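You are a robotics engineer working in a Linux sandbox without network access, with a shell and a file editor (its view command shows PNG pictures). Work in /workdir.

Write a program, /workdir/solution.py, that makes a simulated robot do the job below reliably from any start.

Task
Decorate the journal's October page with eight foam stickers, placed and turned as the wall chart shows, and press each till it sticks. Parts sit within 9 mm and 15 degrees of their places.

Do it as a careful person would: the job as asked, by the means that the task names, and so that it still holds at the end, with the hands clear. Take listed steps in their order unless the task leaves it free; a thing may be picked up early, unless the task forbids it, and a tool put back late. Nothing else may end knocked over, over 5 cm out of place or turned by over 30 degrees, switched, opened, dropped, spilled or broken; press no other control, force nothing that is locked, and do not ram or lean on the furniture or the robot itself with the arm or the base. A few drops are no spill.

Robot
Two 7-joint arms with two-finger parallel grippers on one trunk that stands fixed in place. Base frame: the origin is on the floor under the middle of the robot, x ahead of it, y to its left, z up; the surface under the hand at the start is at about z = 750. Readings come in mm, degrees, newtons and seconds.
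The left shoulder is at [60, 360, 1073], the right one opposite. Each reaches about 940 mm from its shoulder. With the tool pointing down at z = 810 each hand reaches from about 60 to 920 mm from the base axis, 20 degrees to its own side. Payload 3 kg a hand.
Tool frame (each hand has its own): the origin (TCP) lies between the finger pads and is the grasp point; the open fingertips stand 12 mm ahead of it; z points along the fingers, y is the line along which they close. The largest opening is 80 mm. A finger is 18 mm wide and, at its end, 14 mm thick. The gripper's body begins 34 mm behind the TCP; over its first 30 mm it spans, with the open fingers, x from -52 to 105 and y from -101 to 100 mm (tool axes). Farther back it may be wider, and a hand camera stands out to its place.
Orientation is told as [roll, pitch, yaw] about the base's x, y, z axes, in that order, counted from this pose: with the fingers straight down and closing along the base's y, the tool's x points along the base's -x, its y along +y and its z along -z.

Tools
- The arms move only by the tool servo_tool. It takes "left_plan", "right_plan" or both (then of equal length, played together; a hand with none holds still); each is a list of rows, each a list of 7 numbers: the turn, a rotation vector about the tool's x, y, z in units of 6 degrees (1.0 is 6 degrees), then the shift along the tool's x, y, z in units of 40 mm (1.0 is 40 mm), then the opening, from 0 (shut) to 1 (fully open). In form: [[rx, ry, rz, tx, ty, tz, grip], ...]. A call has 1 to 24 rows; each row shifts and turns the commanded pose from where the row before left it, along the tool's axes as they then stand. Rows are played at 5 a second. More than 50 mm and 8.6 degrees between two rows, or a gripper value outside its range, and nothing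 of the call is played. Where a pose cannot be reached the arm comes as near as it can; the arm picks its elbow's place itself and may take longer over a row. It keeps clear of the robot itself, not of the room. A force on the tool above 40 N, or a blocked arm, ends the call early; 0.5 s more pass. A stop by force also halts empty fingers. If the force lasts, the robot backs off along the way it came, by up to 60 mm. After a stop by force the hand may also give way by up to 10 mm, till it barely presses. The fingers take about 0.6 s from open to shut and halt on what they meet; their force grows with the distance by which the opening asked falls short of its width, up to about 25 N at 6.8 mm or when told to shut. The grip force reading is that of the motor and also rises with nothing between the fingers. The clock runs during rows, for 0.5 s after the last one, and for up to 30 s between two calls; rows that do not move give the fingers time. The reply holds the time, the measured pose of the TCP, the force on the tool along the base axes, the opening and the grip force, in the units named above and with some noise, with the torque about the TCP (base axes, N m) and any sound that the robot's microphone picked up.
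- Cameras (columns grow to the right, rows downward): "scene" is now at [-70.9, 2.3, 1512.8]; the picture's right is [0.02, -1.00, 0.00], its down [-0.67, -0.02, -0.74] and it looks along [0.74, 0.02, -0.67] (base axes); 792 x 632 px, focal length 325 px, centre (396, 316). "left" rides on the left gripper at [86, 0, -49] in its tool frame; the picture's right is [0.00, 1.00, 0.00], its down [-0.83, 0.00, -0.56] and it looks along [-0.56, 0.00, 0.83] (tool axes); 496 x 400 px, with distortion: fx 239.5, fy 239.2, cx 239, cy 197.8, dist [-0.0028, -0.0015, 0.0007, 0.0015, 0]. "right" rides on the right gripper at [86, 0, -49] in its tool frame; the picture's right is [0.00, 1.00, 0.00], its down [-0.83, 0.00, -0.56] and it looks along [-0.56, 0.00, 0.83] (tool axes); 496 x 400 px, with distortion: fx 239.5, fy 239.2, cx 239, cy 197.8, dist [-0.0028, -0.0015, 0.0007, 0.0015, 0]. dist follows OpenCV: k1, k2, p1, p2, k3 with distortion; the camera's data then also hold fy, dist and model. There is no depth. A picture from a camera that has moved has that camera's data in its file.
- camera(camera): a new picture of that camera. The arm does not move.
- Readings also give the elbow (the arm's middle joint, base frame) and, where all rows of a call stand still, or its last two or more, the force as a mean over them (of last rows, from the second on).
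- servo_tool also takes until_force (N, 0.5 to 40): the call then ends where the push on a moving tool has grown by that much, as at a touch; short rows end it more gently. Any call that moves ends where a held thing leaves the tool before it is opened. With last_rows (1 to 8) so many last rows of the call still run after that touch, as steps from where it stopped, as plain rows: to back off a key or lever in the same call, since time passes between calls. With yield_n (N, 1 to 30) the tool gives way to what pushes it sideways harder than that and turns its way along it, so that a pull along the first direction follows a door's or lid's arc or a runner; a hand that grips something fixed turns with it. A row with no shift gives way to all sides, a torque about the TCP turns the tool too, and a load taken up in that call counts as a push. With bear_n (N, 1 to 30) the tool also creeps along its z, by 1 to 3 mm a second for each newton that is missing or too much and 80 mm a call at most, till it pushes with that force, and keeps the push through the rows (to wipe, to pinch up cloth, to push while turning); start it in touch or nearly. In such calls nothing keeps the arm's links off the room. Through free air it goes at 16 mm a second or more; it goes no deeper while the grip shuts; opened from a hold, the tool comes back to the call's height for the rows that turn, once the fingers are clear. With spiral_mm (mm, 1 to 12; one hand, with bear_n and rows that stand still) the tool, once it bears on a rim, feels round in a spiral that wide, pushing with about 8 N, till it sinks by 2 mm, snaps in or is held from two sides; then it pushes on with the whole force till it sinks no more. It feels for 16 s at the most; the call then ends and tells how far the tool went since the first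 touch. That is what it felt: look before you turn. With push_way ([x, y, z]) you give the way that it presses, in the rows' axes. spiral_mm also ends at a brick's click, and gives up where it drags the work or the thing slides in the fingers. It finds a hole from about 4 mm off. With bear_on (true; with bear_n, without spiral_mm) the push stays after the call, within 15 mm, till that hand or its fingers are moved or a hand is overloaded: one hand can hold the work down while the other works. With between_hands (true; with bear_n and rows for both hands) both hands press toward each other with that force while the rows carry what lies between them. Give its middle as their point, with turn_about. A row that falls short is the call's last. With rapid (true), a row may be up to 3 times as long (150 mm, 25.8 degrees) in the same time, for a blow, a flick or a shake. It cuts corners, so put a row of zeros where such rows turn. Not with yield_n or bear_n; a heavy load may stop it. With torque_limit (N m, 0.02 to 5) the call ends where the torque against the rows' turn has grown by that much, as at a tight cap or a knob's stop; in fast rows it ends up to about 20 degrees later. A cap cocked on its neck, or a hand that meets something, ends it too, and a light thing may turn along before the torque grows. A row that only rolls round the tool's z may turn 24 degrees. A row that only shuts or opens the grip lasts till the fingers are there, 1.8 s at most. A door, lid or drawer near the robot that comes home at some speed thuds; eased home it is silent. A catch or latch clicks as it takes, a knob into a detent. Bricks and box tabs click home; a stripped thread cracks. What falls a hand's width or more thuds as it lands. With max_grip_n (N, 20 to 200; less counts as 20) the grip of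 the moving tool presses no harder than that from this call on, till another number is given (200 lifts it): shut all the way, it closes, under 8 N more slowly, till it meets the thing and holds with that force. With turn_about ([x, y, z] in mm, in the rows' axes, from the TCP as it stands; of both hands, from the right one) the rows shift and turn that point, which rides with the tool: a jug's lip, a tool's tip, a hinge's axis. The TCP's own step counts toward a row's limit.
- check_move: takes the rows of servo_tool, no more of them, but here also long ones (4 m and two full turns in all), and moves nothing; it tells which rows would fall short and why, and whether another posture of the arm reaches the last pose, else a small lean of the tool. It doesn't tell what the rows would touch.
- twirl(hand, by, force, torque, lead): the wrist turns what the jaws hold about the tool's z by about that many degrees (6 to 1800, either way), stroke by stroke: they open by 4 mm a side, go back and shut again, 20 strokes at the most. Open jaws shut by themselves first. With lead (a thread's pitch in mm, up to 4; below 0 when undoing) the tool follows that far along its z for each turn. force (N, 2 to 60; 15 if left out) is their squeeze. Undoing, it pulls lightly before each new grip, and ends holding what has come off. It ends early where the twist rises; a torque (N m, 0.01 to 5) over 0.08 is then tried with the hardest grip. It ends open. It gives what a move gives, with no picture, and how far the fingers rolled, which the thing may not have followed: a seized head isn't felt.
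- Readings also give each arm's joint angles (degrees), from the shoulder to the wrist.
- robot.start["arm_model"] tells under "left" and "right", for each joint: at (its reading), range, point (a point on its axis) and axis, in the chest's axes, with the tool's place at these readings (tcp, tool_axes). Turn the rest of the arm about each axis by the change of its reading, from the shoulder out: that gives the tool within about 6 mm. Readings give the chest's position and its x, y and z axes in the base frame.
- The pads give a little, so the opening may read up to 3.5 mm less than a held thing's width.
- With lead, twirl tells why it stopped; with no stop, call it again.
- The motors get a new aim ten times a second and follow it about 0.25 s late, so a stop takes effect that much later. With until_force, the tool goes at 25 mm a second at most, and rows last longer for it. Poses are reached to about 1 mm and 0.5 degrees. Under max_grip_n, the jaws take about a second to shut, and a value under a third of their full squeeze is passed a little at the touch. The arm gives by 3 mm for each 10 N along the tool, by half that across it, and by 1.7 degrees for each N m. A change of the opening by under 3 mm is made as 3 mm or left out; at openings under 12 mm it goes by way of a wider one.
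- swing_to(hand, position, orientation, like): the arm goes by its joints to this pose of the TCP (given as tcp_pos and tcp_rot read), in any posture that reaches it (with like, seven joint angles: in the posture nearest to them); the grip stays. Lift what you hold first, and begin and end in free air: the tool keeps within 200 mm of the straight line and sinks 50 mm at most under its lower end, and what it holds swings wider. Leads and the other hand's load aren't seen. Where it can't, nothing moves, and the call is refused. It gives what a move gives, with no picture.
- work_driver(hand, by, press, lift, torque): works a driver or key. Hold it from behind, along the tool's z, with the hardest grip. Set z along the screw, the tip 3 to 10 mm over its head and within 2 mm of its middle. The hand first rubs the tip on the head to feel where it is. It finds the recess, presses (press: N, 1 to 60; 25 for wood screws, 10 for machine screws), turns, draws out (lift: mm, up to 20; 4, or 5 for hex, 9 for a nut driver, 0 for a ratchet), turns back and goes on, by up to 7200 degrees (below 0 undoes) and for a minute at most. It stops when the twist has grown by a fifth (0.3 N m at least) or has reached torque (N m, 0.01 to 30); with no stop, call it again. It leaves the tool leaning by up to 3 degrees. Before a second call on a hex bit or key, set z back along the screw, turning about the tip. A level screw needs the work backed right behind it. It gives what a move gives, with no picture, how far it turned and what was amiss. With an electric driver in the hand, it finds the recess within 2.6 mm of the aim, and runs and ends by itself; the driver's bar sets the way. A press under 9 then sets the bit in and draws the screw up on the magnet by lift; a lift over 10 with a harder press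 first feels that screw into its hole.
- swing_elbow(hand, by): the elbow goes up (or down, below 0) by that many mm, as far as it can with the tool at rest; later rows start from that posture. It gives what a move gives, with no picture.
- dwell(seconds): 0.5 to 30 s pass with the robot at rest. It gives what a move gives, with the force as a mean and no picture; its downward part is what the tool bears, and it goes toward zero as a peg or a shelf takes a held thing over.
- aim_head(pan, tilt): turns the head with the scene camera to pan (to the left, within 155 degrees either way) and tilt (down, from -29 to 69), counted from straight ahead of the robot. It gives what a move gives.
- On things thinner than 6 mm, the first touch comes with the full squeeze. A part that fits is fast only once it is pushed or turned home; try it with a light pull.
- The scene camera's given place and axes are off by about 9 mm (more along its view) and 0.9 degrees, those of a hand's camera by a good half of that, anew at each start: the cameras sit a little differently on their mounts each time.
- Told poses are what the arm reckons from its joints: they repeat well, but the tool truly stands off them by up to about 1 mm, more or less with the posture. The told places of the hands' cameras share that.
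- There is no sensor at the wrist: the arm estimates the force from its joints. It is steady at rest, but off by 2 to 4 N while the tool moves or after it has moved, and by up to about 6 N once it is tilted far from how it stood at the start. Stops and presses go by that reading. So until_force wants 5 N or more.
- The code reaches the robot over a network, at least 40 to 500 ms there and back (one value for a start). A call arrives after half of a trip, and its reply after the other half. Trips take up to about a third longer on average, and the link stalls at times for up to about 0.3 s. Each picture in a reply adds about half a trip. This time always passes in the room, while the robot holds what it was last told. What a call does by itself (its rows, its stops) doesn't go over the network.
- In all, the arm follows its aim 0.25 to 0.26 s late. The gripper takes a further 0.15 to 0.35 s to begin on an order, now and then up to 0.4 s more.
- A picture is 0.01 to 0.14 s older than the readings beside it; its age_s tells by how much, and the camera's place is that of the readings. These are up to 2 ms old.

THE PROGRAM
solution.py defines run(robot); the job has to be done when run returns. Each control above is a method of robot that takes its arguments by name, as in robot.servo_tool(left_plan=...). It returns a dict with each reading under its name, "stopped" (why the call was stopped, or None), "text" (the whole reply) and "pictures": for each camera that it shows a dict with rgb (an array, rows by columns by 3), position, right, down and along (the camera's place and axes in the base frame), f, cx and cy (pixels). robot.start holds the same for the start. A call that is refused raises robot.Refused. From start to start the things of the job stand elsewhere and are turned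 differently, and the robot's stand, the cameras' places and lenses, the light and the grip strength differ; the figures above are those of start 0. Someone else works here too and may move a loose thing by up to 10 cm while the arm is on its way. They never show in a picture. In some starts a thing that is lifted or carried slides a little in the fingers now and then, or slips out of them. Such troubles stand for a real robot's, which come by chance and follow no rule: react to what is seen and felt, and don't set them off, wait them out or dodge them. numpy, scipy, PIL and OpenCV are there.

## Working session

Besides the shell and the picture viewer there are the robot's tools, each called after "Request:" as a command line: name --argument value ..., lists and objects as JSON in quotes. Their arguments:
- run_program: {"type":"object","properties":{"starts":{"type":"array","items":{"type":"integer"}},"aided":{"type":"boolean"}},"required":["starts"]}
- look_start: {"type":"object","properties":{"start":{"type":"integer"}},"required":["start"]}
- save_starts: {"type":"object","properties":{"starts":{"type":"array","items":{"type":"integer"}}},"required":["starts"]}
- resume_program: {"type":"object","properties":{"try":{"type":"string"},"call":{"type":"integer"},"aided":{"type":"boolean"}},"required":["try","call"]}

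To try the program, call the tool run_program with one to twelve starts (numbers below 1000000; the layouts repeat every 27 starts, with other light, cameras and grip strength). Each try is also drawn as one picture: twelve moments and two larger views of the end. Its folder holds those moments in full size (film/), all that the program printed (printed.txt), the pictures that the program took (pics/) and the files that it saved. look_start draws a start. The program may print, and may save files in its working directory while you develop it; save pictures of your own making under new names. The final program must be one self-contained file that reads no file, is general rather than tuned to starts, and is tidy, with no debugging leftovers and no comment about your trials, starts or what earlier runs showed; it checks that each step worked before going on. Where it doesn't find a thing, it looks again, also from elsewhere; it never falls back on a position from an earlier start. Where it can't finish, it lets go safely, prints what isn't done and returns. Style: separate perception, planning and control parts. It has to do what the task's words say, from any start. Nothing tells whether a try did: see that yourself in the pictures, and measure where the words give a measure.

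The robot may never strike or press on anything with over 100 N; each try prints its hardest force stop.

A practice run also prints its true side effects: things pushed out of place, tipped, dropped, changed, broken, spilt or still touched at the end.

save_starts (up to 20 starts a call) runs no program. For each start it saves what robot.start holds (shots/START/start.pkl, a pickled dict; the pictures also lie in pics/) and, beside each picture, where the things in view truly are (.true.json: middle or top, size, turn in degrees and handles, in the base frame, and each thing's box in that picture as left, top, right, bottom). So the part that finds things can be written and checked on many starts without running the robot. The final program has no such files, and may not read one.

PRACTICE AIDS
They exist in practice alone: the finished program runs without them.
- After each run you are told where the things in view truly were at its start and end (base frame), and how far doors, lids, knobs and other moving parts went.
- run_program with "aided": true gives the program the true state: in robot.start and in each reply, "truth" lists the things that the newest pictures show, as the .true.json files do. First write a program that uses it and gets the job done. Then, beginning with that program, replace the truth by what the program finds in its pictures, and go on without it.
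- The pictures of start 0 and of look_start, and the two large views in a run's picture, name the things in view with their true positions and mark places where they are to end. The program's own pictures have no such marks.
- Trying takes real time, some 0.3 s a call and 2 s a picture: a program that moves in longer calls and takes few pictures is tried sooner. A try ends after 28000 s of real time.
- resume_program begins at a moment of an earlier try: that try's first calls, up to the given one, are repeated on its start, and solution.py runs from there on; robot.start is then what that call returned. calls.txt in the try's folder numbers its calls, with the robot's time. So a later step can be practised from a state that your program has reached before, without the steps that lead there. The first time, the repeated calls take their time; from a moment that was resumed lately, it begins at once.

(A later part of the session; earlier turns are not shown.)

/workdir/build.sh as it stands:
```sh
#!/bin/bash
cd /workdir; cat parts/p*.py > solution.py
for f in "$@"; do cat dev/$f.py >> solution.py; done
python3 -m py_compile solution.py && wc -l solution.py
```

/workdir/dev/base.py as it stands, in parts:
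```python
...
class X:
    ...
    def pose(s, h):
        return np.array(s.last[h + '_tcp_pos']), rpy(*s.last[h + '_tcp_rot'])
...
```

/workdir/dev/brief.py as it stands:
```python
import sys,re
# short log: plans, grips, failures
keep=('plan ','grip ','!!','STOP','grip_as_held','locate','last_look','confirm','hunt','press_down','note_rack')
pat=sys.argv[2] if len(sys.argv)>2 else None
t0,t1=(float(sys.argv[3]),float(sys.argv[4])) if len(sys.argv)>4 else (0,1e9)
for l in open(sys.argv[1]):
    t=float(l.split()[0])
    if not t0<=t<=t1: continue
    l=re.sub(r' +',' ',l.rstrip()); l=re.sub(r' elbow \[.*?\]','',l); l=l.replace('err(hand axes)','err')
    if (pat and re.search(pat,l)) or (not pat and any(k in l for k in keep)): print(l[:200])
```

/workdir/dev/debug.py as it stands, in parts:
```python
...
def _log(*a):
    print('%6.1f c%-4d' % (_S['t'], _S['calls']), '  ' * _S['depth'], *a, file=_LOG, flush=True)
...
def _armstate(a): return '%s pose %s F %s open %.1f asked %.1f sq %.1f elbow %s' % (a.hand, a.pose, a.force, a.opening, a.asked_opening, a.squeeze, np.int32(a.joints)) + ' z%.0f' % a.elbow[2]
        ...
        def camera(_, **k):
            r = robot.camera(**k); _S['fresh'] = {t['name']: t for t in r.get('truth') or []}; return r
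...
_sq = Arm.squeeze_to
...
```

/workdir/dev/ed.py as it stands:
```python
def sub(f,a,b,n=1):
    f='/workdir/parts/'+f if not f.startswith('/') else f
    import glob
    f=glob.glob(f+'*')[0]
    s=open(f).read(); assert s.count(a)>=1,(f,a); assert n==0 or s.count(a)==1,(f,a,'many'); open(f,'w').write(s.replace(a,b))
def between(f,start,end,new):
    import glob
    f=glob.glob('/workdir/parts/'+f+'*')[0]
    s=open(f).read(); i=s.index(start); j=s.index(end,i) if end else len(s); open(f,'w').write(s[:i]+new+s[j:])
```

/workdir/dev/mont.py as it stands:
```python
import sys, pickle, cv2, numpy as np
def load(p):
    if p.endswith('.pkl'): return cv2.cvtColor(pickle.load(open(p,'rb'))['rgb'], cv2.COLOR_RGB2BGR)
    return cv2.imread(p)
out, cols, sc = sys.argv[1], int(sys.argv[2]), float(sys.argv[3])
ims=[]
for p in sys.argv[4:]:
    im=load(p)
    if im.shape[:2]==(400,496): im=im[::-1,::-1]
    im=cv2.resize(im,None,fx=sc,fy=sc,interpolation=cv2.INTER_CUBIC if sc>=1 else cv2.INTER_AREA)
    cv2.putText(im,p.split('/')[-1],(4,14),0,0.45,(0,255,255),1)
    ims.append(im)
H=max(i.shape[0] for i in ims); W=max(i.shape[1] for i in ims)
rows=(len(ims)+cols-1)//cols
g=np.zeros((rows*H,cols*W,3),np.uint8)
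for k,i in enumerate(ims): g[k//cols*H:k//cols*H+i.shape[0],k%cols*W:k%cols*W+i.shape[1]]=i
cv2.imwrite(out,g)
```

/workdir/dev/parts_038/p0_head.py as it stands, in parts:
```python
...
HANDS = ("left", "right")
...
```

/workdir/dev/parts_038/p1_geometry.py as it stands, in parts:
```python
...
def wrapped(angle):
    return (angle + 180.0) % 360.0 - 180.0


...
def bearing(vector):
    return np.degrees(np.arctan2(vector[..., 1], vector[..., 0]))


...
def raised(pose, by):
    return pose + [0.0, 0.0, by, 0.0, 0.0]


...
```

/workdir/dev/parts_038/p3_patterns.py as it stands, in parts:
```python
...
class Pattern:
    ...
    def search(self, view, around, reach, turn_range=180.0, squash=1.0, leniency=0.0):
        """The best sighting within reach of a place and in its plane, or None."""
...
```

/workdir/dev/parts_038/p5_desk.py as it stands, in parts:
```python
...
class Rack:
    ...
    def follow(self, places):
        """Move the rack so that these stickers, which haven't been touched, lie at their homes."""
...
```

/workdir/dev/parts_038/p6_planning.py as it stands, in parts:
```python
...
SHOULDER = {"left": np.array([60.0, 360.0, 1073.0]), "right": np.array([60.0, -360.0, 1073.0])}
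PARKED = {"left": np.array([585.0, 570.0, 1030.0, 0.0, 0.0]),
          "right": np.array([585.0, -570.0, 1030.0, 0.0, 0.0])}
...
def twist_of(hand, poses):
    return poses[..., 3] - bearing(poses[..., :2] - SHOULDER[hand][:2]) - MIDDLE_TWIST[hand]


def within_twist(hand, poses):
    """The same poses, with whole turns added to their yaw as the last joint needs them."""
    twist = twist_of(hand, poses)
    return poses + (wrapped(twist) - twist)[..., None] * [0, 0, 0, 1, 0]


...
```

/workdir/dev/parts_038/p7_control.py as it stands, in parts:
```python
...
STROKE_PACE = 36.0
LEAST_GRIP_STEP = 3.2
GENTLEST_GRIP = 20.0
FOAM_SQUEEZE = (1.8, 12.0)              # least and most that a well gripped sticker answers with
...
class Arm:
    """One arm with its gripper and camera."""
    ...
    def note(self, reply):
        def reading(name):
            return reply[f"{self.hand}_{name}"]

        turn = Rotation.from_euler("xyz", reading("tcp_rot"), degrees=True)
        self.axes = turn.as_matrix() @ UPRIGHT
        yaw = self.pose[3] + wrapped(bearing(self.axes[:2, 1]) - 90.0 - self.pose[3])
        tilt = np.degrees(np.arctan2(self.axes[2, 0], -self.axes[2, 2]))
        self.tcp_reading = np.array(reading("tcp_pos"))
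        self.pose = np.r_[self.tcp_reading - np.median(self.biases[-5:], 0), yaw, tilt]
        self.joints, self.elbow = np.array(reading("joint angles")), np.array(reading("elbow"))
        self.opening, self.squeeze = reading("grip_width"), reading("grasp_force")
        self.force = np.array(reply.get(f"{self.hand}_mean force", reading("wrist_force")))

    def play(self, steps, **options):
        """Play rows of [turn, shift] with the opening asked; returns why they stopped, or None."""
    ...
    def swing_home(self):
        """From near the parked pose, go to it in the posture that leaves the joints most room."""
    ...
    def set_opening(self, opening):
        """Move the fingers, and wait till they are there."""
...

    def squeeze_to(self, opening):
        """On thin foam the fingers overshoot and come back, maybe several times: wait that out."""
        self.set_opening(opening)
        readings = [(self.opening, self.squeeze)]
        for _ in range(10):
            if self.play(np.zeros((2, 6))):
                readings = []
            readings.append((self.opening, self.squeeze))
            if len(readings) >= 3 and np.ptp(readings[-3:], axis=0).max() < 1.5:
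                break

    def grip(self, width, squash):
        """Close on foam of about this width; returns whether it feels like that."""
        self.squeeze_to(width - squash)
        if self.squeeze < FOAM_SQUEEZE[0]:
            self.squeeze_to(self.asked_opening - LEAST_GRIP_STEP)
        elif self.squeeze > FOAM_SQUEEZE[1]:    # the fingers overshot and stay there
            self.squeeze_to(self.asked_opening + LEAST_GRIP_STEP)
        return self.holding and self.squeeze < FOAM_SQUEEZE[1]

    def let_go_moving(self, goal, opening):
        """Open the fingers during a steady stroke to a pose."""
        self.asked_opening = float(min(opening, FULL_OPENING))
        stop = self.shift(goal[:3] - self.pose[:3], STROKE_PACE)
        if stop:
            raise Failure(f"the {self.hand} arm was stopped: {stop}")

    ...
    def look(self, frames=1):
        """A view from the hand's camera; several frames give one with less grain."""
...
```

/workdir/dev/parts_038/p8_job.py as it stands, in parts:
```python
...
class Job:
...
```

```bash
cd /workdir; P=runs/039_start4012/pics; python3 dev/mont.py /tmp/m1.png 2 1.3 $P/788_right.png $P/1049_left.png; awk '$2>1440 && $2<1470' runs/039_start4012/calls.txt | tr '\n' ';'; ls dev; cat dev/debug.py | cut -c1-220
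```

```text
728 1440.2 s camera;729 1442.3 s servo_tool;730 1442.5 s camera;731 1442.8 s camera;732 1445.7 s servo_tool;733 1449.8 s servo_tool;734 1451.3 s servo_tool;735 1455.2 s servo_tool;736 1456.7 s servo_tool;737 1458.3 s servo_tool;738 1460.6 s servo_tool;739 1462.3 s servo_tool;740 1464.8 s servo_tool;741 1466.9 s servo_tool;742 1467.1 s camera;743 1469.0 s servo_tool;744 1469.2 s camera;745 1469.5 s camera;base.py
brief.py
conf4.pkl
crop.py
debug.py
e1.py
e10.py
e11.py
e12.py
e13.py
e14.py
e15.py
e16.py
e17.py
e18.py
e19.py
e2.py
e20.py
e21.py
e3.py
e4.py
e5.py
e6.py
e7.py
e8.py
e9.py
ed.py
errlog.py
errs.py
farpicks.py
fin.py
flips.py
flips2.py
geo.py
grips.py
knock.py
lib.py
lost.py
low.pkl
mkconf.py
mont.py
outl.pkl
parts_024
parts_025
parts_027
parts_028
parts_029
parts_030
parts_032
parts_034
parts_038
picks.py
picof.py
pics_between.py
presslog.py
set.pkl
slips.py
slipwhere.py
solution_039.py
sqstat.py
sum.sh
t_alt.py
t_back.py
t_back2.py
t_c1.py
t_cal.py
t_cal2.py
t_cal3.py
t_cal4.py
t_cal5.py
t_cal6.py
t_cal7.py
t_cal8.py
t_chart.py
t_chart0.py
t_close.py
t_conf.py
t_conf2.py
t_conf3.py
t_conf4.py
t_conf5.py
t_desk.py
t_draw.py
t_far.py
t_fit.py
t_gq.py
t_gripdraw.py
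t_hover.py
t_l14.py
t_l14b.py
t_last.py
t_layer.py
t_lean.py
t_lean2.py
t_lolly.py
t_lolly2.py
t_low.py
t_low2.py
t_match.py
t_match2.py
t_out.py
t_outl2.py
t_outl3.py
t_outl4.py
t_outl5.py
t_pads.py
t_pens.py
t_plan.py
t_plan2.py
t_plan3.py
t_prof.py
t_route.py
t_set.py
t_shape.py
t_stereo.py
t_straw.py
t_stroke.py
t_tall.py
track.py


# ---- development logging ----
import json, pickle, time, traceback
_LOG = open('log.txt', 'w')
_S = {'t': 0.0, 'truth': {}, 'fresh': {}, 'n': 0, 'depth': 0, 'job': None, 'calls': 0}
_NAMES = ['ice cream', 'donut', 'ice lolly', 'macaron', 'strawberry', 'cupcake', 'cheesecake', 'chocolate cake']
np.set_printoptions(linewidth=200, suppress=True, precision=1)
def _log(*a):
    print('%6.1f c%-4d' % (_S['t'], _S['calls']), '  ' * _S['depth'], *a, file=_LOG, flush=True)
def _name(k):
    j = _S['job']
    return _NAMES[j.stickers.index(k)] if j and k in j.stickers else '?'
def _fmt(v):
    if isinstance(v, Sticker): return _name(v)
    if isinstance(v, Place): return '(%.1f %.1f %.1f %.1f' % tuple(v[:4]) + (' lean %.0f %.0f)' % v[4:] if v.lean else ')')
    if isinstance(v, Arm): return v.hand
    if isinstance(v, np.record): return '<x%.1f y%.1f yaw%.0f t%.0f d%.1f o%.1f w%.1f c%.1f>' % tuple(v)
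    if isinstance(v, np.recarray): return 'contacts'
    if isinstance(v, np.ndarray): return str(v) if v.size < 7 else 'arr'
    if isinstance(v, (float, np.floating)): return '%.2f' % v
    if isinstance(v, (tuple, list)): return '[' + ' '.join(map(_fmt, v[:8])) + ']'
    if isinstance(v, Pattern): return v.layer
    if isinstance(v, (View, Obstacles)): return type(v).__name__
    if isinstance(v, dict): return 'dict'
    return str(v)
def _trace(cls, name, enter=True, after=None):
    inner = getattr(cls, name)
    def outer(self, *a, **k):
        if enter: _log(name, *map(_fmt, a)); _S['depth'] += 1
        try:
            r = inner(self, *a, **k)
        except Exception as e:
            _log('!!', name, type(e).__name__, e); raise
        finally:
            if enter: _S['depth'] -= 1
        if after: _log(' ' + name, *([] if enter else map(_fmt, a)), '->', _fmt(r), after(self, r, *a))
        return r
    setattr(cls, name, outer)
def _true(k, place):
    t = _S['fresh'].get('foam %s sticker' % _name(k))
    if not t: return ''
    if k.up is k.back or t['tilt'] > 90: return 'TRUE back %s yaw %s tilt %s' % (t['centre'], t['yaw'], t['tilt'])
    p = _tplace(k, t); a = _S['job'].arms[_S['job'].working]
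    return 'TRUE %s tilt %s err(hand axes) %s %.0f' % (_fmt(p), t['tilt'], turned(place.xy - p.xy, -a.pose[3]), wrapped(place.turn - p.turn))
_DT = [-10, 0, 20, 0, 0, -20, 0, 20]
def _tplace(k, t):
    dt = _DT[_S['job'].stickers.index(k)]; o = turned(k.face.outline, dt)
    return Place(*(t['centre'][:2] - turned((o.min(0) + o.max(0)) / 2, t['yaw'] + 90)), t['centre'][2] + 2, wrapped(t['yaw'] + 90 + dt))
def _armstate(a): return '%s pose %s F %s open %.1f asked %.1f sq %.1f elbow %s' % (a.hand, a.pose, a.force, a.opening, a.asked_opening, a.squeeze, np.int32(a.joints)) + ' z%.0f' % a.elbow[2]
for _n in ('prepare', 'bring_to_goal', 'fasten', 'inspect', 'transfer', 'pick', 'lay', 'press', 'let_go', 'withdraw', 'hunt', 'topple', 'feel_page'): _trace(Job, _n)
_trace(Job, 'calibrate', False, lambda s, r, a: '%s bias %s' % (np.round(a.mount, 2), a.biases[-1]))
_trace(Job, 'locate', False, lambda s, r, k: 'off %s %s' % (_fmt(s.offset(k)), _true(k, r)))
_trace(Job, 'stickers_around', False, lambda s, r, p: len(r))
_trace(Job, 'confirm', False, lambda s, r, k, p: ''); _trace(Desk, 'note_litter', False, lambda s, r, *a: len(s.litter))
_trace(Job, 'last_look', False, lambda s, r, a, k, l: _true(k, r))
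_trace(Job, 'grip_as_held', False, lambda s, r, a, k, g: _true(k, hand_place(a.pose)))
_trace(Job, 'note_rack', False, lambda s, r, *a: '%s rails %s' % (_fmt(s.desk.rack.place), s.desk.rack.rails))
_trace(Job, 'note_page', False, lambda s, r, *a: '%s %s %s' % (s.working, _fmt(s.desk.page), [(t['centre'], t['yaw']) for n, t in _S['fresh'].items() if n == 'bullet journal']))
for _n in ('grip', 'press_down', 'feel_down', 'swing_home', 'let_go_moving'): _trace(Arm, _n, False, lambda s, r, *a: _armstate(s))
_note, _look, _play, _init, _plan = Arm.note, Arm.look, Arm.play, Job.__init__, plan_transfer
def _n2(self, reply):
    _S['t'] = reply.get('t', _S['t']); _S['truth'].update({t['name']: t for t in reply.get('truth') or []}); _note(self, reply)
Arm.note = _n2
def _p2(self, steps, **o):
    _S['calls'] += -(-len(steps) // 24)
    r = _play(self, steps, **o)
    if r and 'as was asked' not in r: _log('STOP', r[:70], _armstate(self))
    return r
Arm.play = _p2
def _l2(self, frames=1):
    _S['calls'] += frames
    robot = self.robot
    class Tap:
        def camera(_, **k):
            r = robot.camera(**k); _S['fresh'] = {t['name']: t for t in r.get('truth') or []}; return r
    self.robot = Tap()
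    try: v = _look(self, frames)
    finally: self.robot = robot
    print(json.dumps([_S['calls'], self.hand, self.opening, {n: [t['centre'], t['yaw'], t['tilt']] for n, t in _S['fresh'].items() if n.startswith('foam')}]), file=_TRUTH, flush=True)
    print(self.hand, self.biases[-1].round(2).tolist(), self.pose.round(0).tolist(), file=_BIAS, flush=True)
    return v
_BIAS = open('bias.txt', 'w'); _TRUTH = open('truth.txt', 'w')
Arm.look = _l2
_rise = Arm.raise_elbow
def _r2(self):
    z = self.elbow[2]; _S['calls'] += int(z < SHOULDER[self.hand][2] + 100)
    try: _rise(self)
    finally: _log('raise_elbow %.0f' % z, _armstate(self))
Arm.raise_elbow = _r2
def _i2(self, robot):
    _init(self, robot); _S['job'] = self
Job.__init__ = _i2
def plan_transfer(*a):
    r = _plan(*a); _log('plan', _fmt(r)); return r
_sq = Arm.squeeze_to
def _sq2(self, opening):
    series, play = [], Arm.play
    def tap(s, steps, **o):
        r = play(s, steps, **o); series.append('%s%.1f/%.1f' % ('!' if r else '', s.opening, s.squeeze)); return r
    Arm.play = tap
    try: _sq(self, opening)
    finally: Arm.play = play
    _log('squeeze_to %.1f:' % opening, *series)
Arm.squeeze_to = _sq2
```

View /tmp/m1.png

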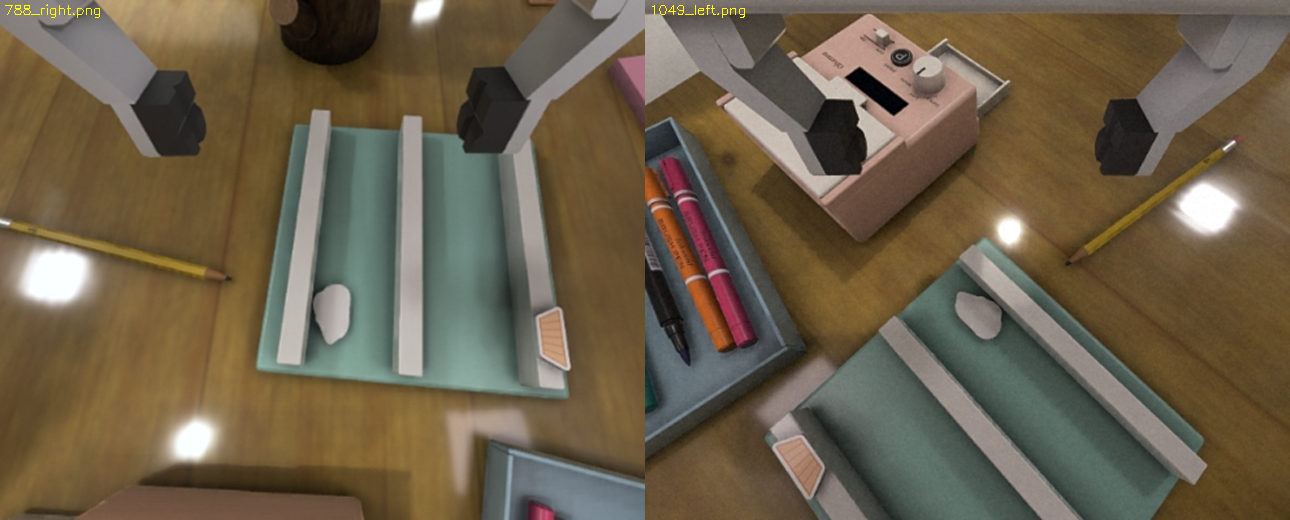

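```bash
cd /workdir; cat dev/farpicks.py; python3 - <<'E'
import glob,re,collections
res=collections.defaultdict(list)
for f in sorted(glob.glob('runs/0[2-4]*/log.txt')):
    run=int(f[5:8])
    if run<27 or run in (36,37): continue
    L=open(f).read().split('\n'); onrail={}
    for i,l in enumerate(L):
        m=re.search(r' locate (.*?) -> \(\S+ \S+ (\S+) ',l)
        if m: onrail[m.group(1)]=abs(float(m.group(2))-782)<0.1
        m=re.search(r' pick (left|right) (.*?) <.* yaw(\d+) t(-?\d+) d(\S+) ',l)
        if m and '!!' not in l and onrail.get(m.group(2)):
            r='ok'; t0=None
            for x in L[i+1:]:
                if ' locate ' in x or 'bring_to_goal' in x or 'hunt' in x: break
                if ' grip ' in x: t0=float(x.split()[0])
                if '!! pick' in x: r='G' if 'hold' in x else 'P'; break
                if '!! lay' in x or '!! transfer' in x:
                    r='L' if float(x.split()[0])-t0<3.0 else 'C'; break
            res[m.group(2),'d0' if m.group(5)=='0.0' else 'deep'].append(r)
for k,v in sorted(res.items()): print(k,len(v),dict(collections.Counter(v)))
E
python3 dev/brief.py runs/040_start4016/log.txt . 715 795 | cut -c1-200; python3 dev/brief.py runs/040_start4012/log.txt . 665 715 | cut -c1-200
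```

```text
import sys,re,glob
name=sys.argv[1]; R=[]
for d in sorted(glob.glob('/workdir/runs/0[23]*')):
    if int(d.split('/')[-1][:3])<int(sys.argv[2]): continue
    try: L=open(d+'/log.txt').read().split('\n')
    except: continue
    for i,l in enumerate(L):
        if (m:=re.search(r'last_look (\w+) '+name+r' .*-> \((\S+) (\S+) 782.0 (\S+)\)',l)):
            g=next(re.search(r'<.*>',k)[0] for k in L[i::-1] if ' pick ' in k and '<' in k)
            out='ok'; gr=''; t0=float(l.split()[0]); tg=t0
            for k in L[i+1:i+25]:
                if ' locate' in k or ' hunt' in k: break
                if (q:=re.search(r'grip \S+ \S+ -> (\w+).*open (\S+) asked (\S+) sq (\S+)',k)): gr='o%s a%s sq%s'%q.groups()[1:]; tg=float(k.split()[0])
                if '!!' in k: out='%s +%.0fs'%('purpose' if 'purpose' in k else 'NOHOLD' if 'get hold' in k else 'SLIP' if 'slipped' in k or 'left the' in k else k[-30:],float(k.split()[0])-tg); break
            R.append((g,d[-13:].replace('_start',':'),m[1][0],m[2],m[3],gr,out))
for r in sorted(R,key=lambda r:(r[0].split()[2:5],r[1])): print(*r)
('cheesecake', 'd0') 83 {'ok': 51, 'P': 1, 'G': 11, 'C': 17, 'L': 3}
('cheesecake', 'deep') 3 {'ok': 3}
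('chocolate cake', 'd0') 4 {'G': 3, 'ok': 1}
('chocolate cake', 'deep') 71 {'ok': 51, 'C': 17, 'L': 2, 'G': 1}
('cupcake', 'deep') 80 {'ok': 58, 'L': 6, 'C': 16}
('donut', 'd0') 10 {'ok': 6, 'C': 2, 'L': 2}
('donut', 'deep') 67 {'ok': 50, 'C': 17}
('ice cream', 'd0') 4 {'G': 4}
('ice cream', 'deep') 72 {'ok': 45, 'C': 24, 'G': 2, 'L': 1}
('ice lolly', 'deep') 70 {'ok': 55, 'C': 15}
('macaron', 'd0') 9 {'ok': 5, 'G': 2, 'C': 2}
('macaron', 'deep') 67 {'ok': 45, 'C': 18, 'G': 4}
('strawberry', 'deep') 72 {'ok': 55, 'C': 17}
 723.5 c371 last_look right cheesecake [7.00 12.00] -> (787.5 -80.1 782.0 12.4) TRUE (785.2 -79.3 782.0 14.0) tilt 0 err [-2.4 -0.6] -2
 728.3 c373 feel_down [784.3 -76.7 790.5 144.4 0. ] 11.00 -> False right pose [784.7 -76.9 790.1 144.2 0.1] F [-0.6 -1.3 2.9] open 30.3 asked 30.1 sq 0.1 z1130
 730.0 c374 STOP stopped in row 4 (right hand): the held thing left the tool; the comma right pose [784.4 -76.6 790.1 144.3 -0.1] F [-0.2 -1.2 2.5] open 14.1 asked 16.6 sq 21.6 z1131
 740.0 c380 squeeze_to 16.6: !14.1/21.6 14.1/21.6 14.1/21.6 14.1/21.9 14.1/21.0 14.1/21.1 14.1/21.5
 748.5 c386 squeeze_to 19.8: 17.8/3.5 20.4/0.6 14.8/16.2 20.4/0.9 20.4/1.3 20.4/0.9
 748.5 c386 grip 21.06 4.50 -> False right pose [784.5 -76.6 790.3 144.3 -0.1] F [ 0.5 -1.4 1.8] open 20.4 asked 19.8 sq 0.9 z1131
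 748.5 c386 !! pick Failure the fingers didn't get hold of it
 748.5 c386 !! transfer Failure the fingers didn't get hold of it
 748.5 c386 let_go
 756.9 c391 note_rack View (779.3 -74.7 778.0 14.1) -> None (780.5 -75.5 778.0 13.7) rails [-55. 5.7 73.9]
 756.9 c391 hunt cheesecake
 767.7 c400 confirm tint (788.1 -80.5 782.0 10.2) -> [(787.8 -80.2 782.0 10.1) [View View]]
 767.7 c400 note_litter [View View] [787.8 -80.2] 80.00 -> None 52
 767.7 c400 locate cheesecake -> (787.8 -80.2 782.0 10.1) off [405.94 9.64] TRUE (785.2 -79.3 782.0 11.0) tilt 0 err [-2.6 -0.8] -1
 767.7 c400 transfer cheesecake 25.00
 767.7 c400 plan [4.17 [[4.17 right <x-1.1 y-3.0 yaw48 t0 d0.0 o33.9 w33.9 c1.1>] None]]
 767.7 c400 pick right cheesecake <x-1.1 y-3.0 yaw48 t0 d0.0 o33.9 w33.9 c1.1>
 776.2 c403 last_look right cheesecake [7.00 12.00] -> (786.8 -80.1 782.0 10.3) TRUE (785.2 -79.3 782.0 11.0) tilt 0 err [ 0.2 -1.8] -1
 781.0 c405 feel_down [786.3 -83.2 790.5 58.3 0. ] 11.00 -> False right pose [787. -84.2 789.8 58.4 -0.1] F [-0.7 2.3 2.4] open 44.0 asked 42.9 sq 0.1 z1135
 782.6 c406 STOP stopped in row 3 (right hand): the held thing left the tool; the comma right pose [787.2 -84.1 790.1 58.4 -0.1] F [-0.7 2.3 2.3] open 19.6 asked 29.4 sq 0.0 z1135
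 786.5 c409 squeeze_to 29.4: !19.6/0.0 29.6/0.2 29.6/0.0 29.6/0.0
 790.5 c412 squeeze_to 26.2: 26.6/0.0 26.6/0.0 26.6/0.1
 790.5 c412 grip 33.91 4.50 -> False right pose [787.2 -84.1 790.1 58.4 -0.1] F [-0.7 2.3 2. ] open 26.6 asked 26.2 sq 0.1 z1135
 790.5 c412 !! pick Failure the fingers didn't get hold of it
 790.5 c412 !! transfer Failure the fingers didn't get hold of it
 790.5 c412 let_go
 671.5 c334 note_page View -> True left (604.3 279.6 757.0 0.1) []
 671.5 c334 locate strawberry -> (548.0 249.6 761.0 -33.7) off [84.92 33.72] TRUE (548.8 250.0 761.0 -34.0) tilt 0 err [ 0.3 -0.9] 0
 671.5 c334 transfer strawberry 25.00
 671.5 c334 plan [1.44 [[1.44 left <x0.2 y-1.6 yaw84 t8 d0.0 o30.9 w30.9 c1.4>] None]]
 671.5 c334 pick left strawberry <x0.2 y-1.6 yaw84 t8 d0.0 o30.9 w30.9 c1.4>
 683.0 c338 last_look left strawberry [7.00 12.00] -> (548.9 249.6 761.0 -34.4) TRUE (548.8 250.0 761.0 -34.0) tilt 0 err [-0.2 -0.3] -0
 687.3 c340 feel_down [548.2 248.2 770.1 49.6 8. ] 4.00 4.50 -> True left pose [547.9 248.7 771. 49.6 8.1] F [-0.6 -0.3 1.2] open 40.0 asked 39.9 sq 0.1 z1302
 692.0 c343 squeeze_to 26.4: 26.9/2.3 26.9/3.0 26.9/1.7
 693.0 c344 STOP stopped in row 2 (left hand): the held thing left the tool; the comman left pose [547.9 248.7 771. 49.6 8.1] F [-0.2 -0.2 0.8] open 21.8 asked 23.2 sq 0.1 z1302
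 697.4 c347 squeeze_to 23.2: !21.8/0.1 21.8/0.0 21.8/0.0 21.8/0.1
 697.4 c347 grip 30.92 4.50 -> False left pose [547.9 248.7 771. 49.6 8.1] F [-0.2 -0.2 0.7] open 21.8 asked 23.2 sq 0.1 z1302
 697.4 c347 !! pick Failure the fingers didn't get hold of it
 697.4 c347 !! transfer Failure the fingers didn't get hold of it
 697.4 c347 let_go
 708.1 c352 note_page View -> True left (605.2 278.4 757.0 0.1) [([605.0, 280.0, 753.0], -90.0)]
 708.1 c352 hunt strawberry
```

```bash
cd /workdir; python3 - <<'E'
import glob,re,collections
for f in sorted(glob.glob('runs/0[34]*/log.txt')):
    run=int(f[5:8])
    if run<31: continue
    L=open(f).read().split('\n'); cur=None; seq=[]
    for i,l in enumerate(L):
        m=re.search(r' pick (left|right) (.*?) <.* yaw(\d+) t(-?\d+) d(\S+) o\S+ w(\S+) ',l)
        if m and '!!' not in l: cur=m; seq=[]
        if 'squeeze_to' in l: seq.append(re.sub(r'(\S+/\S+)( \S+/\S+){3,}( \S+/\S+)$',r'\1 ..\3',l.split('squeeze_to')[1]))
        q=re.search(r' grip \S+ \S+ -> (\w+).*open (\S+) asked (\S+) sq (\S+)',l)
        if q and cur and run>=38 and (cur.group(2)=='cheesecake' or len(seq)>1):
            print(f[5:8],f[14:18],cur.group(2)[:6],*cur.groups()[2:],'|'.join(seq),q.group(1))
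E
```

```text
038 3011 cheese 312 -8 0.0 21.6  17.1: !14.0/25.2 18.0/5.3 18.0/4.6 18.0/4.7 True
038 3011 cheese 312 -8 0.0 21.6  17.1: !14.0/24.9 17.8/5.7 17.8/5.0 17.8/5.5 True
038 3011 cheese 312 -8 0.0 21.6  17.1: !14.0/26.2 17.8/5.1 17.8/6.0 17.8/5.5 True
038 3011 chocol 72 -8 5.0 24.7  18.7: !16.2/28.3 .. 16.2/26.9| 21.9: 22.5/1.4 !22.0/1.9 22.2/2.5 22.2/2.9 True
038 3011 chocol 48 -8 0.0 24.5  20.0: 21.8/0.0 21.8/0.1 21.8/0.1| 16.8: 16.8/0.1 16.8/0.1 16.8/0.1 False
038 4000 cheese 132 0 0.0 21.1  16.6: !13.6/24.1 17.4/5.3 17.4/5.3 17.4/5.2 True
038 4000 cheese 132 0 0.0 21.1  16.6: !13.9/20.2 .. 13.9/19.9| 19.8: 20.1/0.3 20.1/0.0 20.1/0.4 False
038 4000 cheese 132 0 0.0 21.1  16.6: !13.6/24.5 17.7/5.1 17.7/4.6 17.7/4.8 True
038 4000 chocol 72 0 5.0 24.5  18.5: !16.4/22.3 .. 16.4/22.1| 21.7: 22.0/2.4 22.0/2.1 22.0/2.2 True
038 4000 chocol 72 0 5.0 24.5  18.5: !16.4/22.5 .. 16.4/22.5| 21.7: 22.0/2.2 22.0/2.1 22.0/2.3 True
038 4002 ice cr 60 -20 7.5 49.4  43.4: !38.6/11.9 .. 43.3/0.1| 40.2: 40.2/0.1 40.2/0.0 40.2/0.1 False
038 4002 macaro 0 -20 2.5 22.4  16.4: 16.8/0.0 16.8/0.2 16.8/0.1| 13.2: 12.9/0.0 12.9/0.1 12.9/0.1 False
038 4002 cheese 132 0 0.0 21.4  16.9: !14.0/22.4 17.9/4.0 17.9/4.5 17.9/4.1 True
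038 4002 cheese 132 0 0.0 21.4  16.9: 17.9/4.0 17.9/4.0 17.9/4.7 True
038 4002 cheese 132 0 0.0 21.4  16.9: 17.9/3.7 17.9/4.0 17.9/4.3 True
038 4002 chocol 72 0 5.0 24.7  18.7: !16.8/21.3 .. 16.8/20.6| 21.9: 22.2/1.4 22.2/1.9 22.2/1.9 True
038 4011 cheese 132 0 0.0 21.3  16.8: !13.9/21.1 17.6/3.7 17.6/4.5 17.6/4.3 True
038 4011 cheese 132 0 0.0 21.3  16.8: !13.9/21.2 17.6/4.1 17.6/4.1 17.6/4.2 True
038 4011 cheese 132 0 0.0 21.3  16.8: !16.9/1.2 18.0/3.0 18.0/3.4 18.0/4.1 True
040 4012 strawb 318 -14 0.0 25.6  21.1: 21.8/2.1 21.8/1.9 21.8/1.7| 17.9: !14.7/28.9 18.9/5.6 18.9/5.4 18.9/5.7 True
040 4012 strawb 84 8 0.0 30.9  26.4: 26.9/2.3 26.9/3.0 26.9/1.7| 23.2: !21.8/0.1 21.8/0.0 21.8/0.0 21.8/0.1 False
040 4012 cupcak 72 0 0.0 36.9  32.4: 32.6/1.4 32.6/1.2 32.6/0.3| 29.2: 29.4/3.3 29.4/3.2 29.4/3.4 True
040 4012 cheese 312 -8 0.0 21.4  16.9: !17.0/5.5 17.0/5.4 17.0/6.1 17.0/6.1 True
040 4016 strawb 270 -14 7.5 31.1  25.1: !20.7/17.9 24.8/0.7 24.8/0.8 24.8/0.9| 21.9: !17.4/17.6 .. 22.2/1.5 True
040 4016 cheese 132 0 0.0 21.1  16.6: !14.1/21.6 .. 14.1/21.5| 19.8: 17.8/3.5 .. 20.4/0.9 False
040 4016 cheese 48 0 0.0 33.9  29.4: !19.6/0.0 29.6/0.2 29.6/0.0 29.6/0.0| 26.2: 26.6/0.0 26.6/0.0 26.6/0.1 False
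040 4016 cheese 138 -8 0.0 21.8  17.3: !14.1/23.9 .. 17.8/0.1| 14.1: 14.8/0.5 14.8/0.2 14.8/0.3 False
040 4016 cheese 132 14 0.0 21.1  16.6: 17.0/1.5 17.0/2.4 17.0/2.1 True
040 4016 cheese 228 8 0.0 33.9  29.4: !28.9/4.6 29.2/4.9 29.2/4.6 29.2/5.0 True
```

```bash
cd /workdir; python3 - <<'E'
exec(open('/workdir/dev/ed.py').read())
between('p7','    def squeeze_to(self, opening):','    def let_go_moving','''    def squeeze_to(self, opening):
        """Set the opening; returns the squeeze once the fingers have stopped overshooting."""
        self.set_opening(opening)
        readings = [(self.opening, self.squeeze)]
        for _ in range(10):
            if self.play(np.zeros((2, 6))):
                readings = []
            readings.append((self.opening, self.squeeze))
            if len(readings) >= 3 and np.ptp(readings[-3:], axis=0).max() < 1.5:
                break
        return np.mean(readings[-3:], 0)[1]

    def grip(self, width, squash):
        """Close on foam of about this width; returns whether it feels like that."""
        squeeze = self.squeeze_to(width - squash)
        if squeeze < FOAM_SQUEEZE[0]:
            squeeze = self.squeeze_to(self.asked_opening - LEAST_GRIP_STEP)
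        for _ in range(2):
            if squeeze > FOAM_SQUEEZE[1]:    # the fingers overshot and stay there
                squeeze = self.squeeze_to(self.opening + LEAST_GRIP_STEP)
        return self.holding and squeeze < FOAM_SQUEEZE[1]

''')
sub('p7','LEAST_GRIP_STEP = 3.2','LEAST_GRIP_STEP = 3.4')
sub('p7',"""        tilt = np.degrees(np.arctan2(self.axes[2, 0], -self.axes[2, 2]))
""","""        tilt = self.pose[4] + wrapped(bearing(self.axes[2, ::-2] * [-1, 1]) - self.pose[4])
""")
s=open('/workdir/dev/debug.py').read()
s=s.replace("try: _sq(self, opening)","try: return _sq(self, opening)").replace("    finally: Arm.play = play\n    _log('squeeze_to %.1f:' % opening, *series)","    finally: Arm.play = play; _log('squeeze_to %.1f:' % opening, *series)")
open('/workdir/dev/debug.py','w').write(s)
E
cat dev/ed.py; sed -n 1,200p parts/p1*; grep -n -A32 '^class Side' parts/p4*; grep -n 'back' parts/p4*
cat > dev/e22.py <<'E'

def run(robot):
    job = Job(robot)
    for arm in job.arms.values():
        arm.follow([raised(arm.pose, max(1050.0 - arm.pose[2], 0.0)), PARKED[arm.hand]])
    for hand, other in (HANDS, HANDS[::-1]):
        g, t = job.arms[hand], job.arms[other]
        side = np.sign(SHOULDER[hand][1])
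        M = np.array([460.0, 0.0, 1110.0])
        yaw = bearing(M[:2] - SHOULDER[hand][:2]) - side * 90
        g.set_opening(22.0)
        try:
            g.follow([np.r_[M, yaw, 0.0]]); _log(_armstate(g))
            for tilt in (-60, -120, -155, -180, -205, -180):
                g.follow([np.r_[M, yaw, tilt]]); _log(_armstate(g), g.elbow)
            tp = within_twist(other, np.r_[M[:2], M[2] + 24 - 9, yaw + 90 + (180 if abs(wrapped(twist_of(other, np.r_[M, yaw + 90, 0]))) > 90 else 0), 0.0])
            t.set_opening(42.0)
            t.follow([raised(PARKED[other], 170.0), raised(tp, 70.0), raised(tp, 35.0)]); _log(_armstate(t))
            t.look(); robot.camera(camera='scene')
            try:
                t.follow([tp], pace=4.0); _log(_armstate(t)); _log(_armstate(g)); t.look()
                t.set_opening(28.0); _log(_armstate(t))
                g.set_opening(34.0); _log(_armstate(g))
            except Failure as e: _log('FAIL', e, _armstate(t))
            t.follow([raised(tp, 70.0), raised(PARKED[other], 170.0), PARKED[other]])
            g.follow([np.r_[M, yaw, 0.0]]); _log(_armstate(g))
            g.follow([PARKED[hand]]); _log(_armstate(g))
        except Failure as e:
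            _log('FAIL', e, _armstate(g), _armstate(t)); robot.camera(camera='scene')
            g.swing_home(); t.swing_home()
E
./build.sh debug e22
```

```text
def sub(f,a,b,n=1):
    f='/workdir/parts/'+f if not f.startswith('/') else f
    import glob
    f=glob.glob(f+'*')[0]
    s=open(f).read(); assert s.count(a)>=1,(f,a); assert n==0 or s.count(a)==1,(f,a,'many'); open(f,'w').write(s.replace(a,b))
def between(f,start,end,new):
    import glob
    f=glob.glob('/workdir/parts/'+f+'*')[0]
    s=open(f).read(); i=s.index(start); j=s.index(end,i) if end else len(s); open(f,'w').write(s[:i]+new+s[j:])


# ---------------------------------------------------------------------------------------------
# Geometry
# ---------------------------------------------------------------------------------------------

def wrapped(angle):
    return (angle + 180.0) % 360.0 - 180.0


def heading(angle):
    """Level unit vectors at these angles from the x axis."""
    return np.stack([np.cos(np.radians(angle)), np.sin(np.radians(angle))], -1)


def bearing(vector):
    return np.degrees(np.arctan2(vector[..., 1], vector[..., 0]))


def turned(points, angle):
    """Plane points turned about the origin; points and angles broadcast."""
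    points = np.asarray(points, float)
    cos, sin = np.cos(np.radians(angle)), np.sin(np.radians(angle))
    x, y = points[..., 0], points[..., 1]
    return np.stack([cos * x - sin * y, sin * x + cos * y], -1)


def at_height(points, z):
    points = np.asarray(points, float)
    return np.concatenate([points, np.broadcast_to(z, points.shape[:-1])[..., None]], -1)


def unit(vectors):
    return vectors / np.maximum(np.linalg.norm(vectors, axis=-1, keepdims=True), 1e-9)


def grid(xs, ys):
    """All pairs of the two, indexed [x, y]."""
    return np.stack(np.meshgrid(xs, ys, indexing="ij"), -1)


def disc(diameter):
    return cv2.getStructuringElement(cv2.MORPH_ELLIPSE, (int(diameter) | 1,) * 2)


class Place(NamedTuple):
    """Where a flat thing lies: the middle of its face, its turn, and how it then leans.

    The thing's own x axis points to its top as the chart shows it, its y axis to its left.
    Its lean is a level rotation vector.
    """
    x: float
    y: float
    z: float
    turn: float
    lean_x: float = 0.0
    lean_y: float = 0.0

    @property
    def xy(self):
        return np.array([self.x, self.y])

    @property
    def lean(self):
        return np.hypot(self.lean_x, self.lean_y)

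    @property
    def tipping(self):
        return Rotation.from_rotvec([self.lean_x, self.lean_y, 0.0], degrees=True).as_matrix()

    def on_face(self, offsets):
        """Points in space, from level offsets from the middle that lean with the thing."""
        return np.array(self[:3]) + offsets @ self.tipping[:, :2].T

    def face_height(self, points):
        normal = self.tipping[:, 2]
        return self.z - (points - self.xy) @ normal[:2] / normal[2]

    def outward(self, points):
        """Plane points in the thing's own axes -> in the axes that the place is given in."""
        return self.xy + turned(points, self.turn)

    def inward(self, points):
        return turned(np.asarray(points) - self.xy, -self.turn)

    def carrying(self, other):
        """The place of a thing that is given relative to this one."""
        return Place(*self.outward(other.xy), self.z + other.z, self.turn + other.turn)

    def relative_to(self, frame):
        return Place(*frame.inward(self.xy), self.z - frame.z, wrapped(self.turn - frame.turn))

    def offset_from(self, other):
        """Level distance and difference in turn."""
        return np.linalg.norm(self.xy - other.xy), abs(wrapped(self.turn - other.turn))


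# A hand's pose is an array [x, y, z, yaw, tilt]: the TCP, the turn about the vertical, and the
# lean about the closing axis, which so stays level. A positive tilt raises the hand's camera.

def tool_axes(poses):
    """Matrices whose columns are the tool's x, y and z axes."""
    yaw, tilt = np.radians(poses[..., 3]), np.radians(poses[..., 4])
    cos_y, sin_y, cos_t, sin_t = np.cos(yaw), np.sin(yaw), np.cos(tilt), np.sin(tilt)
    return np.stack([np.stack([-cos_y * cos_t, -sin_y * cos_t, sin_t], -1),
                     np.stack([-sin_y, cos_y, 0 * yaw], -1),
                     np.stack([-cos_y * sin_t, -sin_y * sin_t, -cos_t], -1)], -1)


def hand_place(pose):
    """The level frame that rides with a hand: its y axis is the closing axis."""
    return Place(*pose[:4])


def raised(pose, by):
    return pose + [0.0, 0.0, by, 0.0, 0.0]


def tip_depth(tilt):
    """How far the fingers' lowest edge lies under the TCP."""
    tilt = np.radians(np.abs(tilt))
    return TIP_REACH * np.cos(tilt) + FINGER_HALF_WIDTH * np.sin(tilt)


def box_corners(low, high):
    return np.array(list(product(*zip(low, high))), float)
11:class Side:
12-    """A sticker as it shows from one side."""
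13-    pattern: Pattern
14-    outline: np.ndarray     # closely spaced points of its convex outline, in its own axes
15-
16-
17-@dataclass(eq=False)
18-class Sticker:
19-    name: str
20-    goal: Place             # relative to the page
21-    face: Side
22-    back: Side
23-    up: Side                # the side that it was last seen from
24-
25-    @property
26-    def pattern(self):
27-        return self.up.pattern
28-
29-    @property
30-    def outline(self):
31-        return self.up.outline
32-
33-    def lowest_at(self, place):
34-        """Height of the lowest point of its underside."""
35-        return place.on_face(turned(self.outline, place.turn))[:, 2].min() - THICKNESS
36-
37-
38-def sharpened_corners(corners, ink):
39-    """Corners of a four-sided frame, from lines fitted along the middle of its strokes."""
40-    lines, offsets = [], np.arange(-5, 5.01, 0.25)
41-    for start, end in zip(corners, np.roll(corners, -1, 0)):
42-        normal = turned(unit(end - start), 90)
43-        along = start + np.linspace(0.08, 0.92, 40)[:, None] * (end - start)
22:    back: Side
151:def blank_back(shape, face):
152:    """The back of the same sticker: only its mirrored shape shows, paler than its surroundings."""
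188:            goal, face, blank_back(shape, face), up=face))
2394 solution.py
```

Request:
run_program --starts '[4016]' --aided true

```text
start 4016: the program ran to its end; ended at 128 s after 50 calls; force stops 0; side effects: none; picture: runs/041_start4016/film.png
truly, at the start (base frame, mm): foam ice cream sticker middle [851.0, -64.0, 780.0], turned -76.0 degrees; foam donut sticker middle [713.0, -40.0, 780.0], turned -76.0 degrees; foam ice lolly sticker middle [771.0, -26.0, 780.0], turned -76.0 degrees; foam macaron sticker middle [837.0, -10.0, 780.0], turned -76.0 degrees; foam cupcake sticker middle [739.0, -149.0, 780.0], turned -76.0 degrees; foam cheesecake sticker middle [784.0, -80.0, 780.0], turned -76.0 degrees; foam chocolate cake sticker middle [798.0, -134.0, 780.0], turned -76.0 degrees; foam strawberry sticker middle [726.0, -94.0, 780.0], turned -76.0 degrees; magenta gel pen cap middle [658.0, 103.0, 885.0], turned 67.0 degrees; grey fineliner cap middle [704.0, 147.0, 879.0], turned 170.0 degrees; pink highlighter cap middle [675.0, 135.0, 866.0], turned 77.0 degrees; black fineliner cap middle [669.0, 79.0, 879.0], turned 64.0 degrees; blue fineliner cap middle [693.0, 68.0, 879.0], turned 82.0 degrees; mint highlighter cap middle [728.0, 125.0, 866.0], turned 119.0 degrees; lilac highlighter cap middle [724.0, 85.0, 866.0], turned 78.0 degrees; magenta gel pen middle [668.0, 104.0, 827.0], turned 67.0 degrees
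truly, at the end (base frame, mm): foam ice cream sticker middle [851.0, -64.0, 780.0], turned -76.0 degrees; foam donut sticker middle [713.0, -40.0, 780.0], turned -76.0 degrees; foam ice lolly sticker middle [771.0, -26.0, 780.0], turned -76.0 degrees; foam macaron sticker middle [837.0, -10.0, 780.0], turned -76.0 degrees; foam cupcake sticker middle [739.0, -149.0, 780.0], turned -76.0 degrees; foam cheesecake sticker middle [784.0, -80.0, 780.0], turned -76.0 degrees; foam chocolate cake sticker middle [798.0, -134.0, 780.0], turned -76.0 degrees; foam strawberry sticker middle [726.0, -94.0, 780.0], turned -76.0 degrees; cupcake sticker middle [558.0, 548.0, 762.0], turned -94.0 degrees; donut sticker middle [606.0, 541.0, 759.0], turned -94.0 degrees; cheesecake sticker middle [557.0, 518.0, 762.0], turned -94.0 degrees; sticker sheet fold middle [572.0, 513.0, 761.0], turned to 0.0 degrees (shut 0.0, open 70.0); clear sticker sheet middle [618.0, 510.0, 758.0], turned -94.0 degrees; washi tape roll middle [535.0, 618.0, 757.0], turned -20.0 degrees; chocolate cake sticker middle [646.0, 540.0, 757.0], turned -94.0 degrees; sticker pack middle [633.0, 509.0, 757.0], turned -94.0 degrees
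truly, parts that move: sticker sheet fold turns from 0 (shut) to 70 (open) degrees: 0 at the start, 0 to 0 on the way, 0 at the end; sticker pack end flap turns from 0 (shut) to 178 (open) degrees: -0 at the start, -0 to -0 on the way, -0 at the end; sticker sheet fold turns from 0 (shut) to 70 (open) degrees: -0 at the start, -0 to -0 on the way, -0 at the end; thermal printer power switch slides from 0 (shut) to 10 (open) mm: 0 at the start, 0 to 0 on the way, 0 at the end; print key slides from 0 (shut) to 2 (open) mm: -0 at the start, -0 to -0 on the way, -0 at the end; sticker book cover turns from 0 (shut) to 175 (open) degrees: -0 at the start, -0 to -0 on the way, -0 at the end; sticker sheet fold turns from 0 (shut) to 70 (open) degrees: 0 at the start, 0 to 0 on the way, 0 at the end
```

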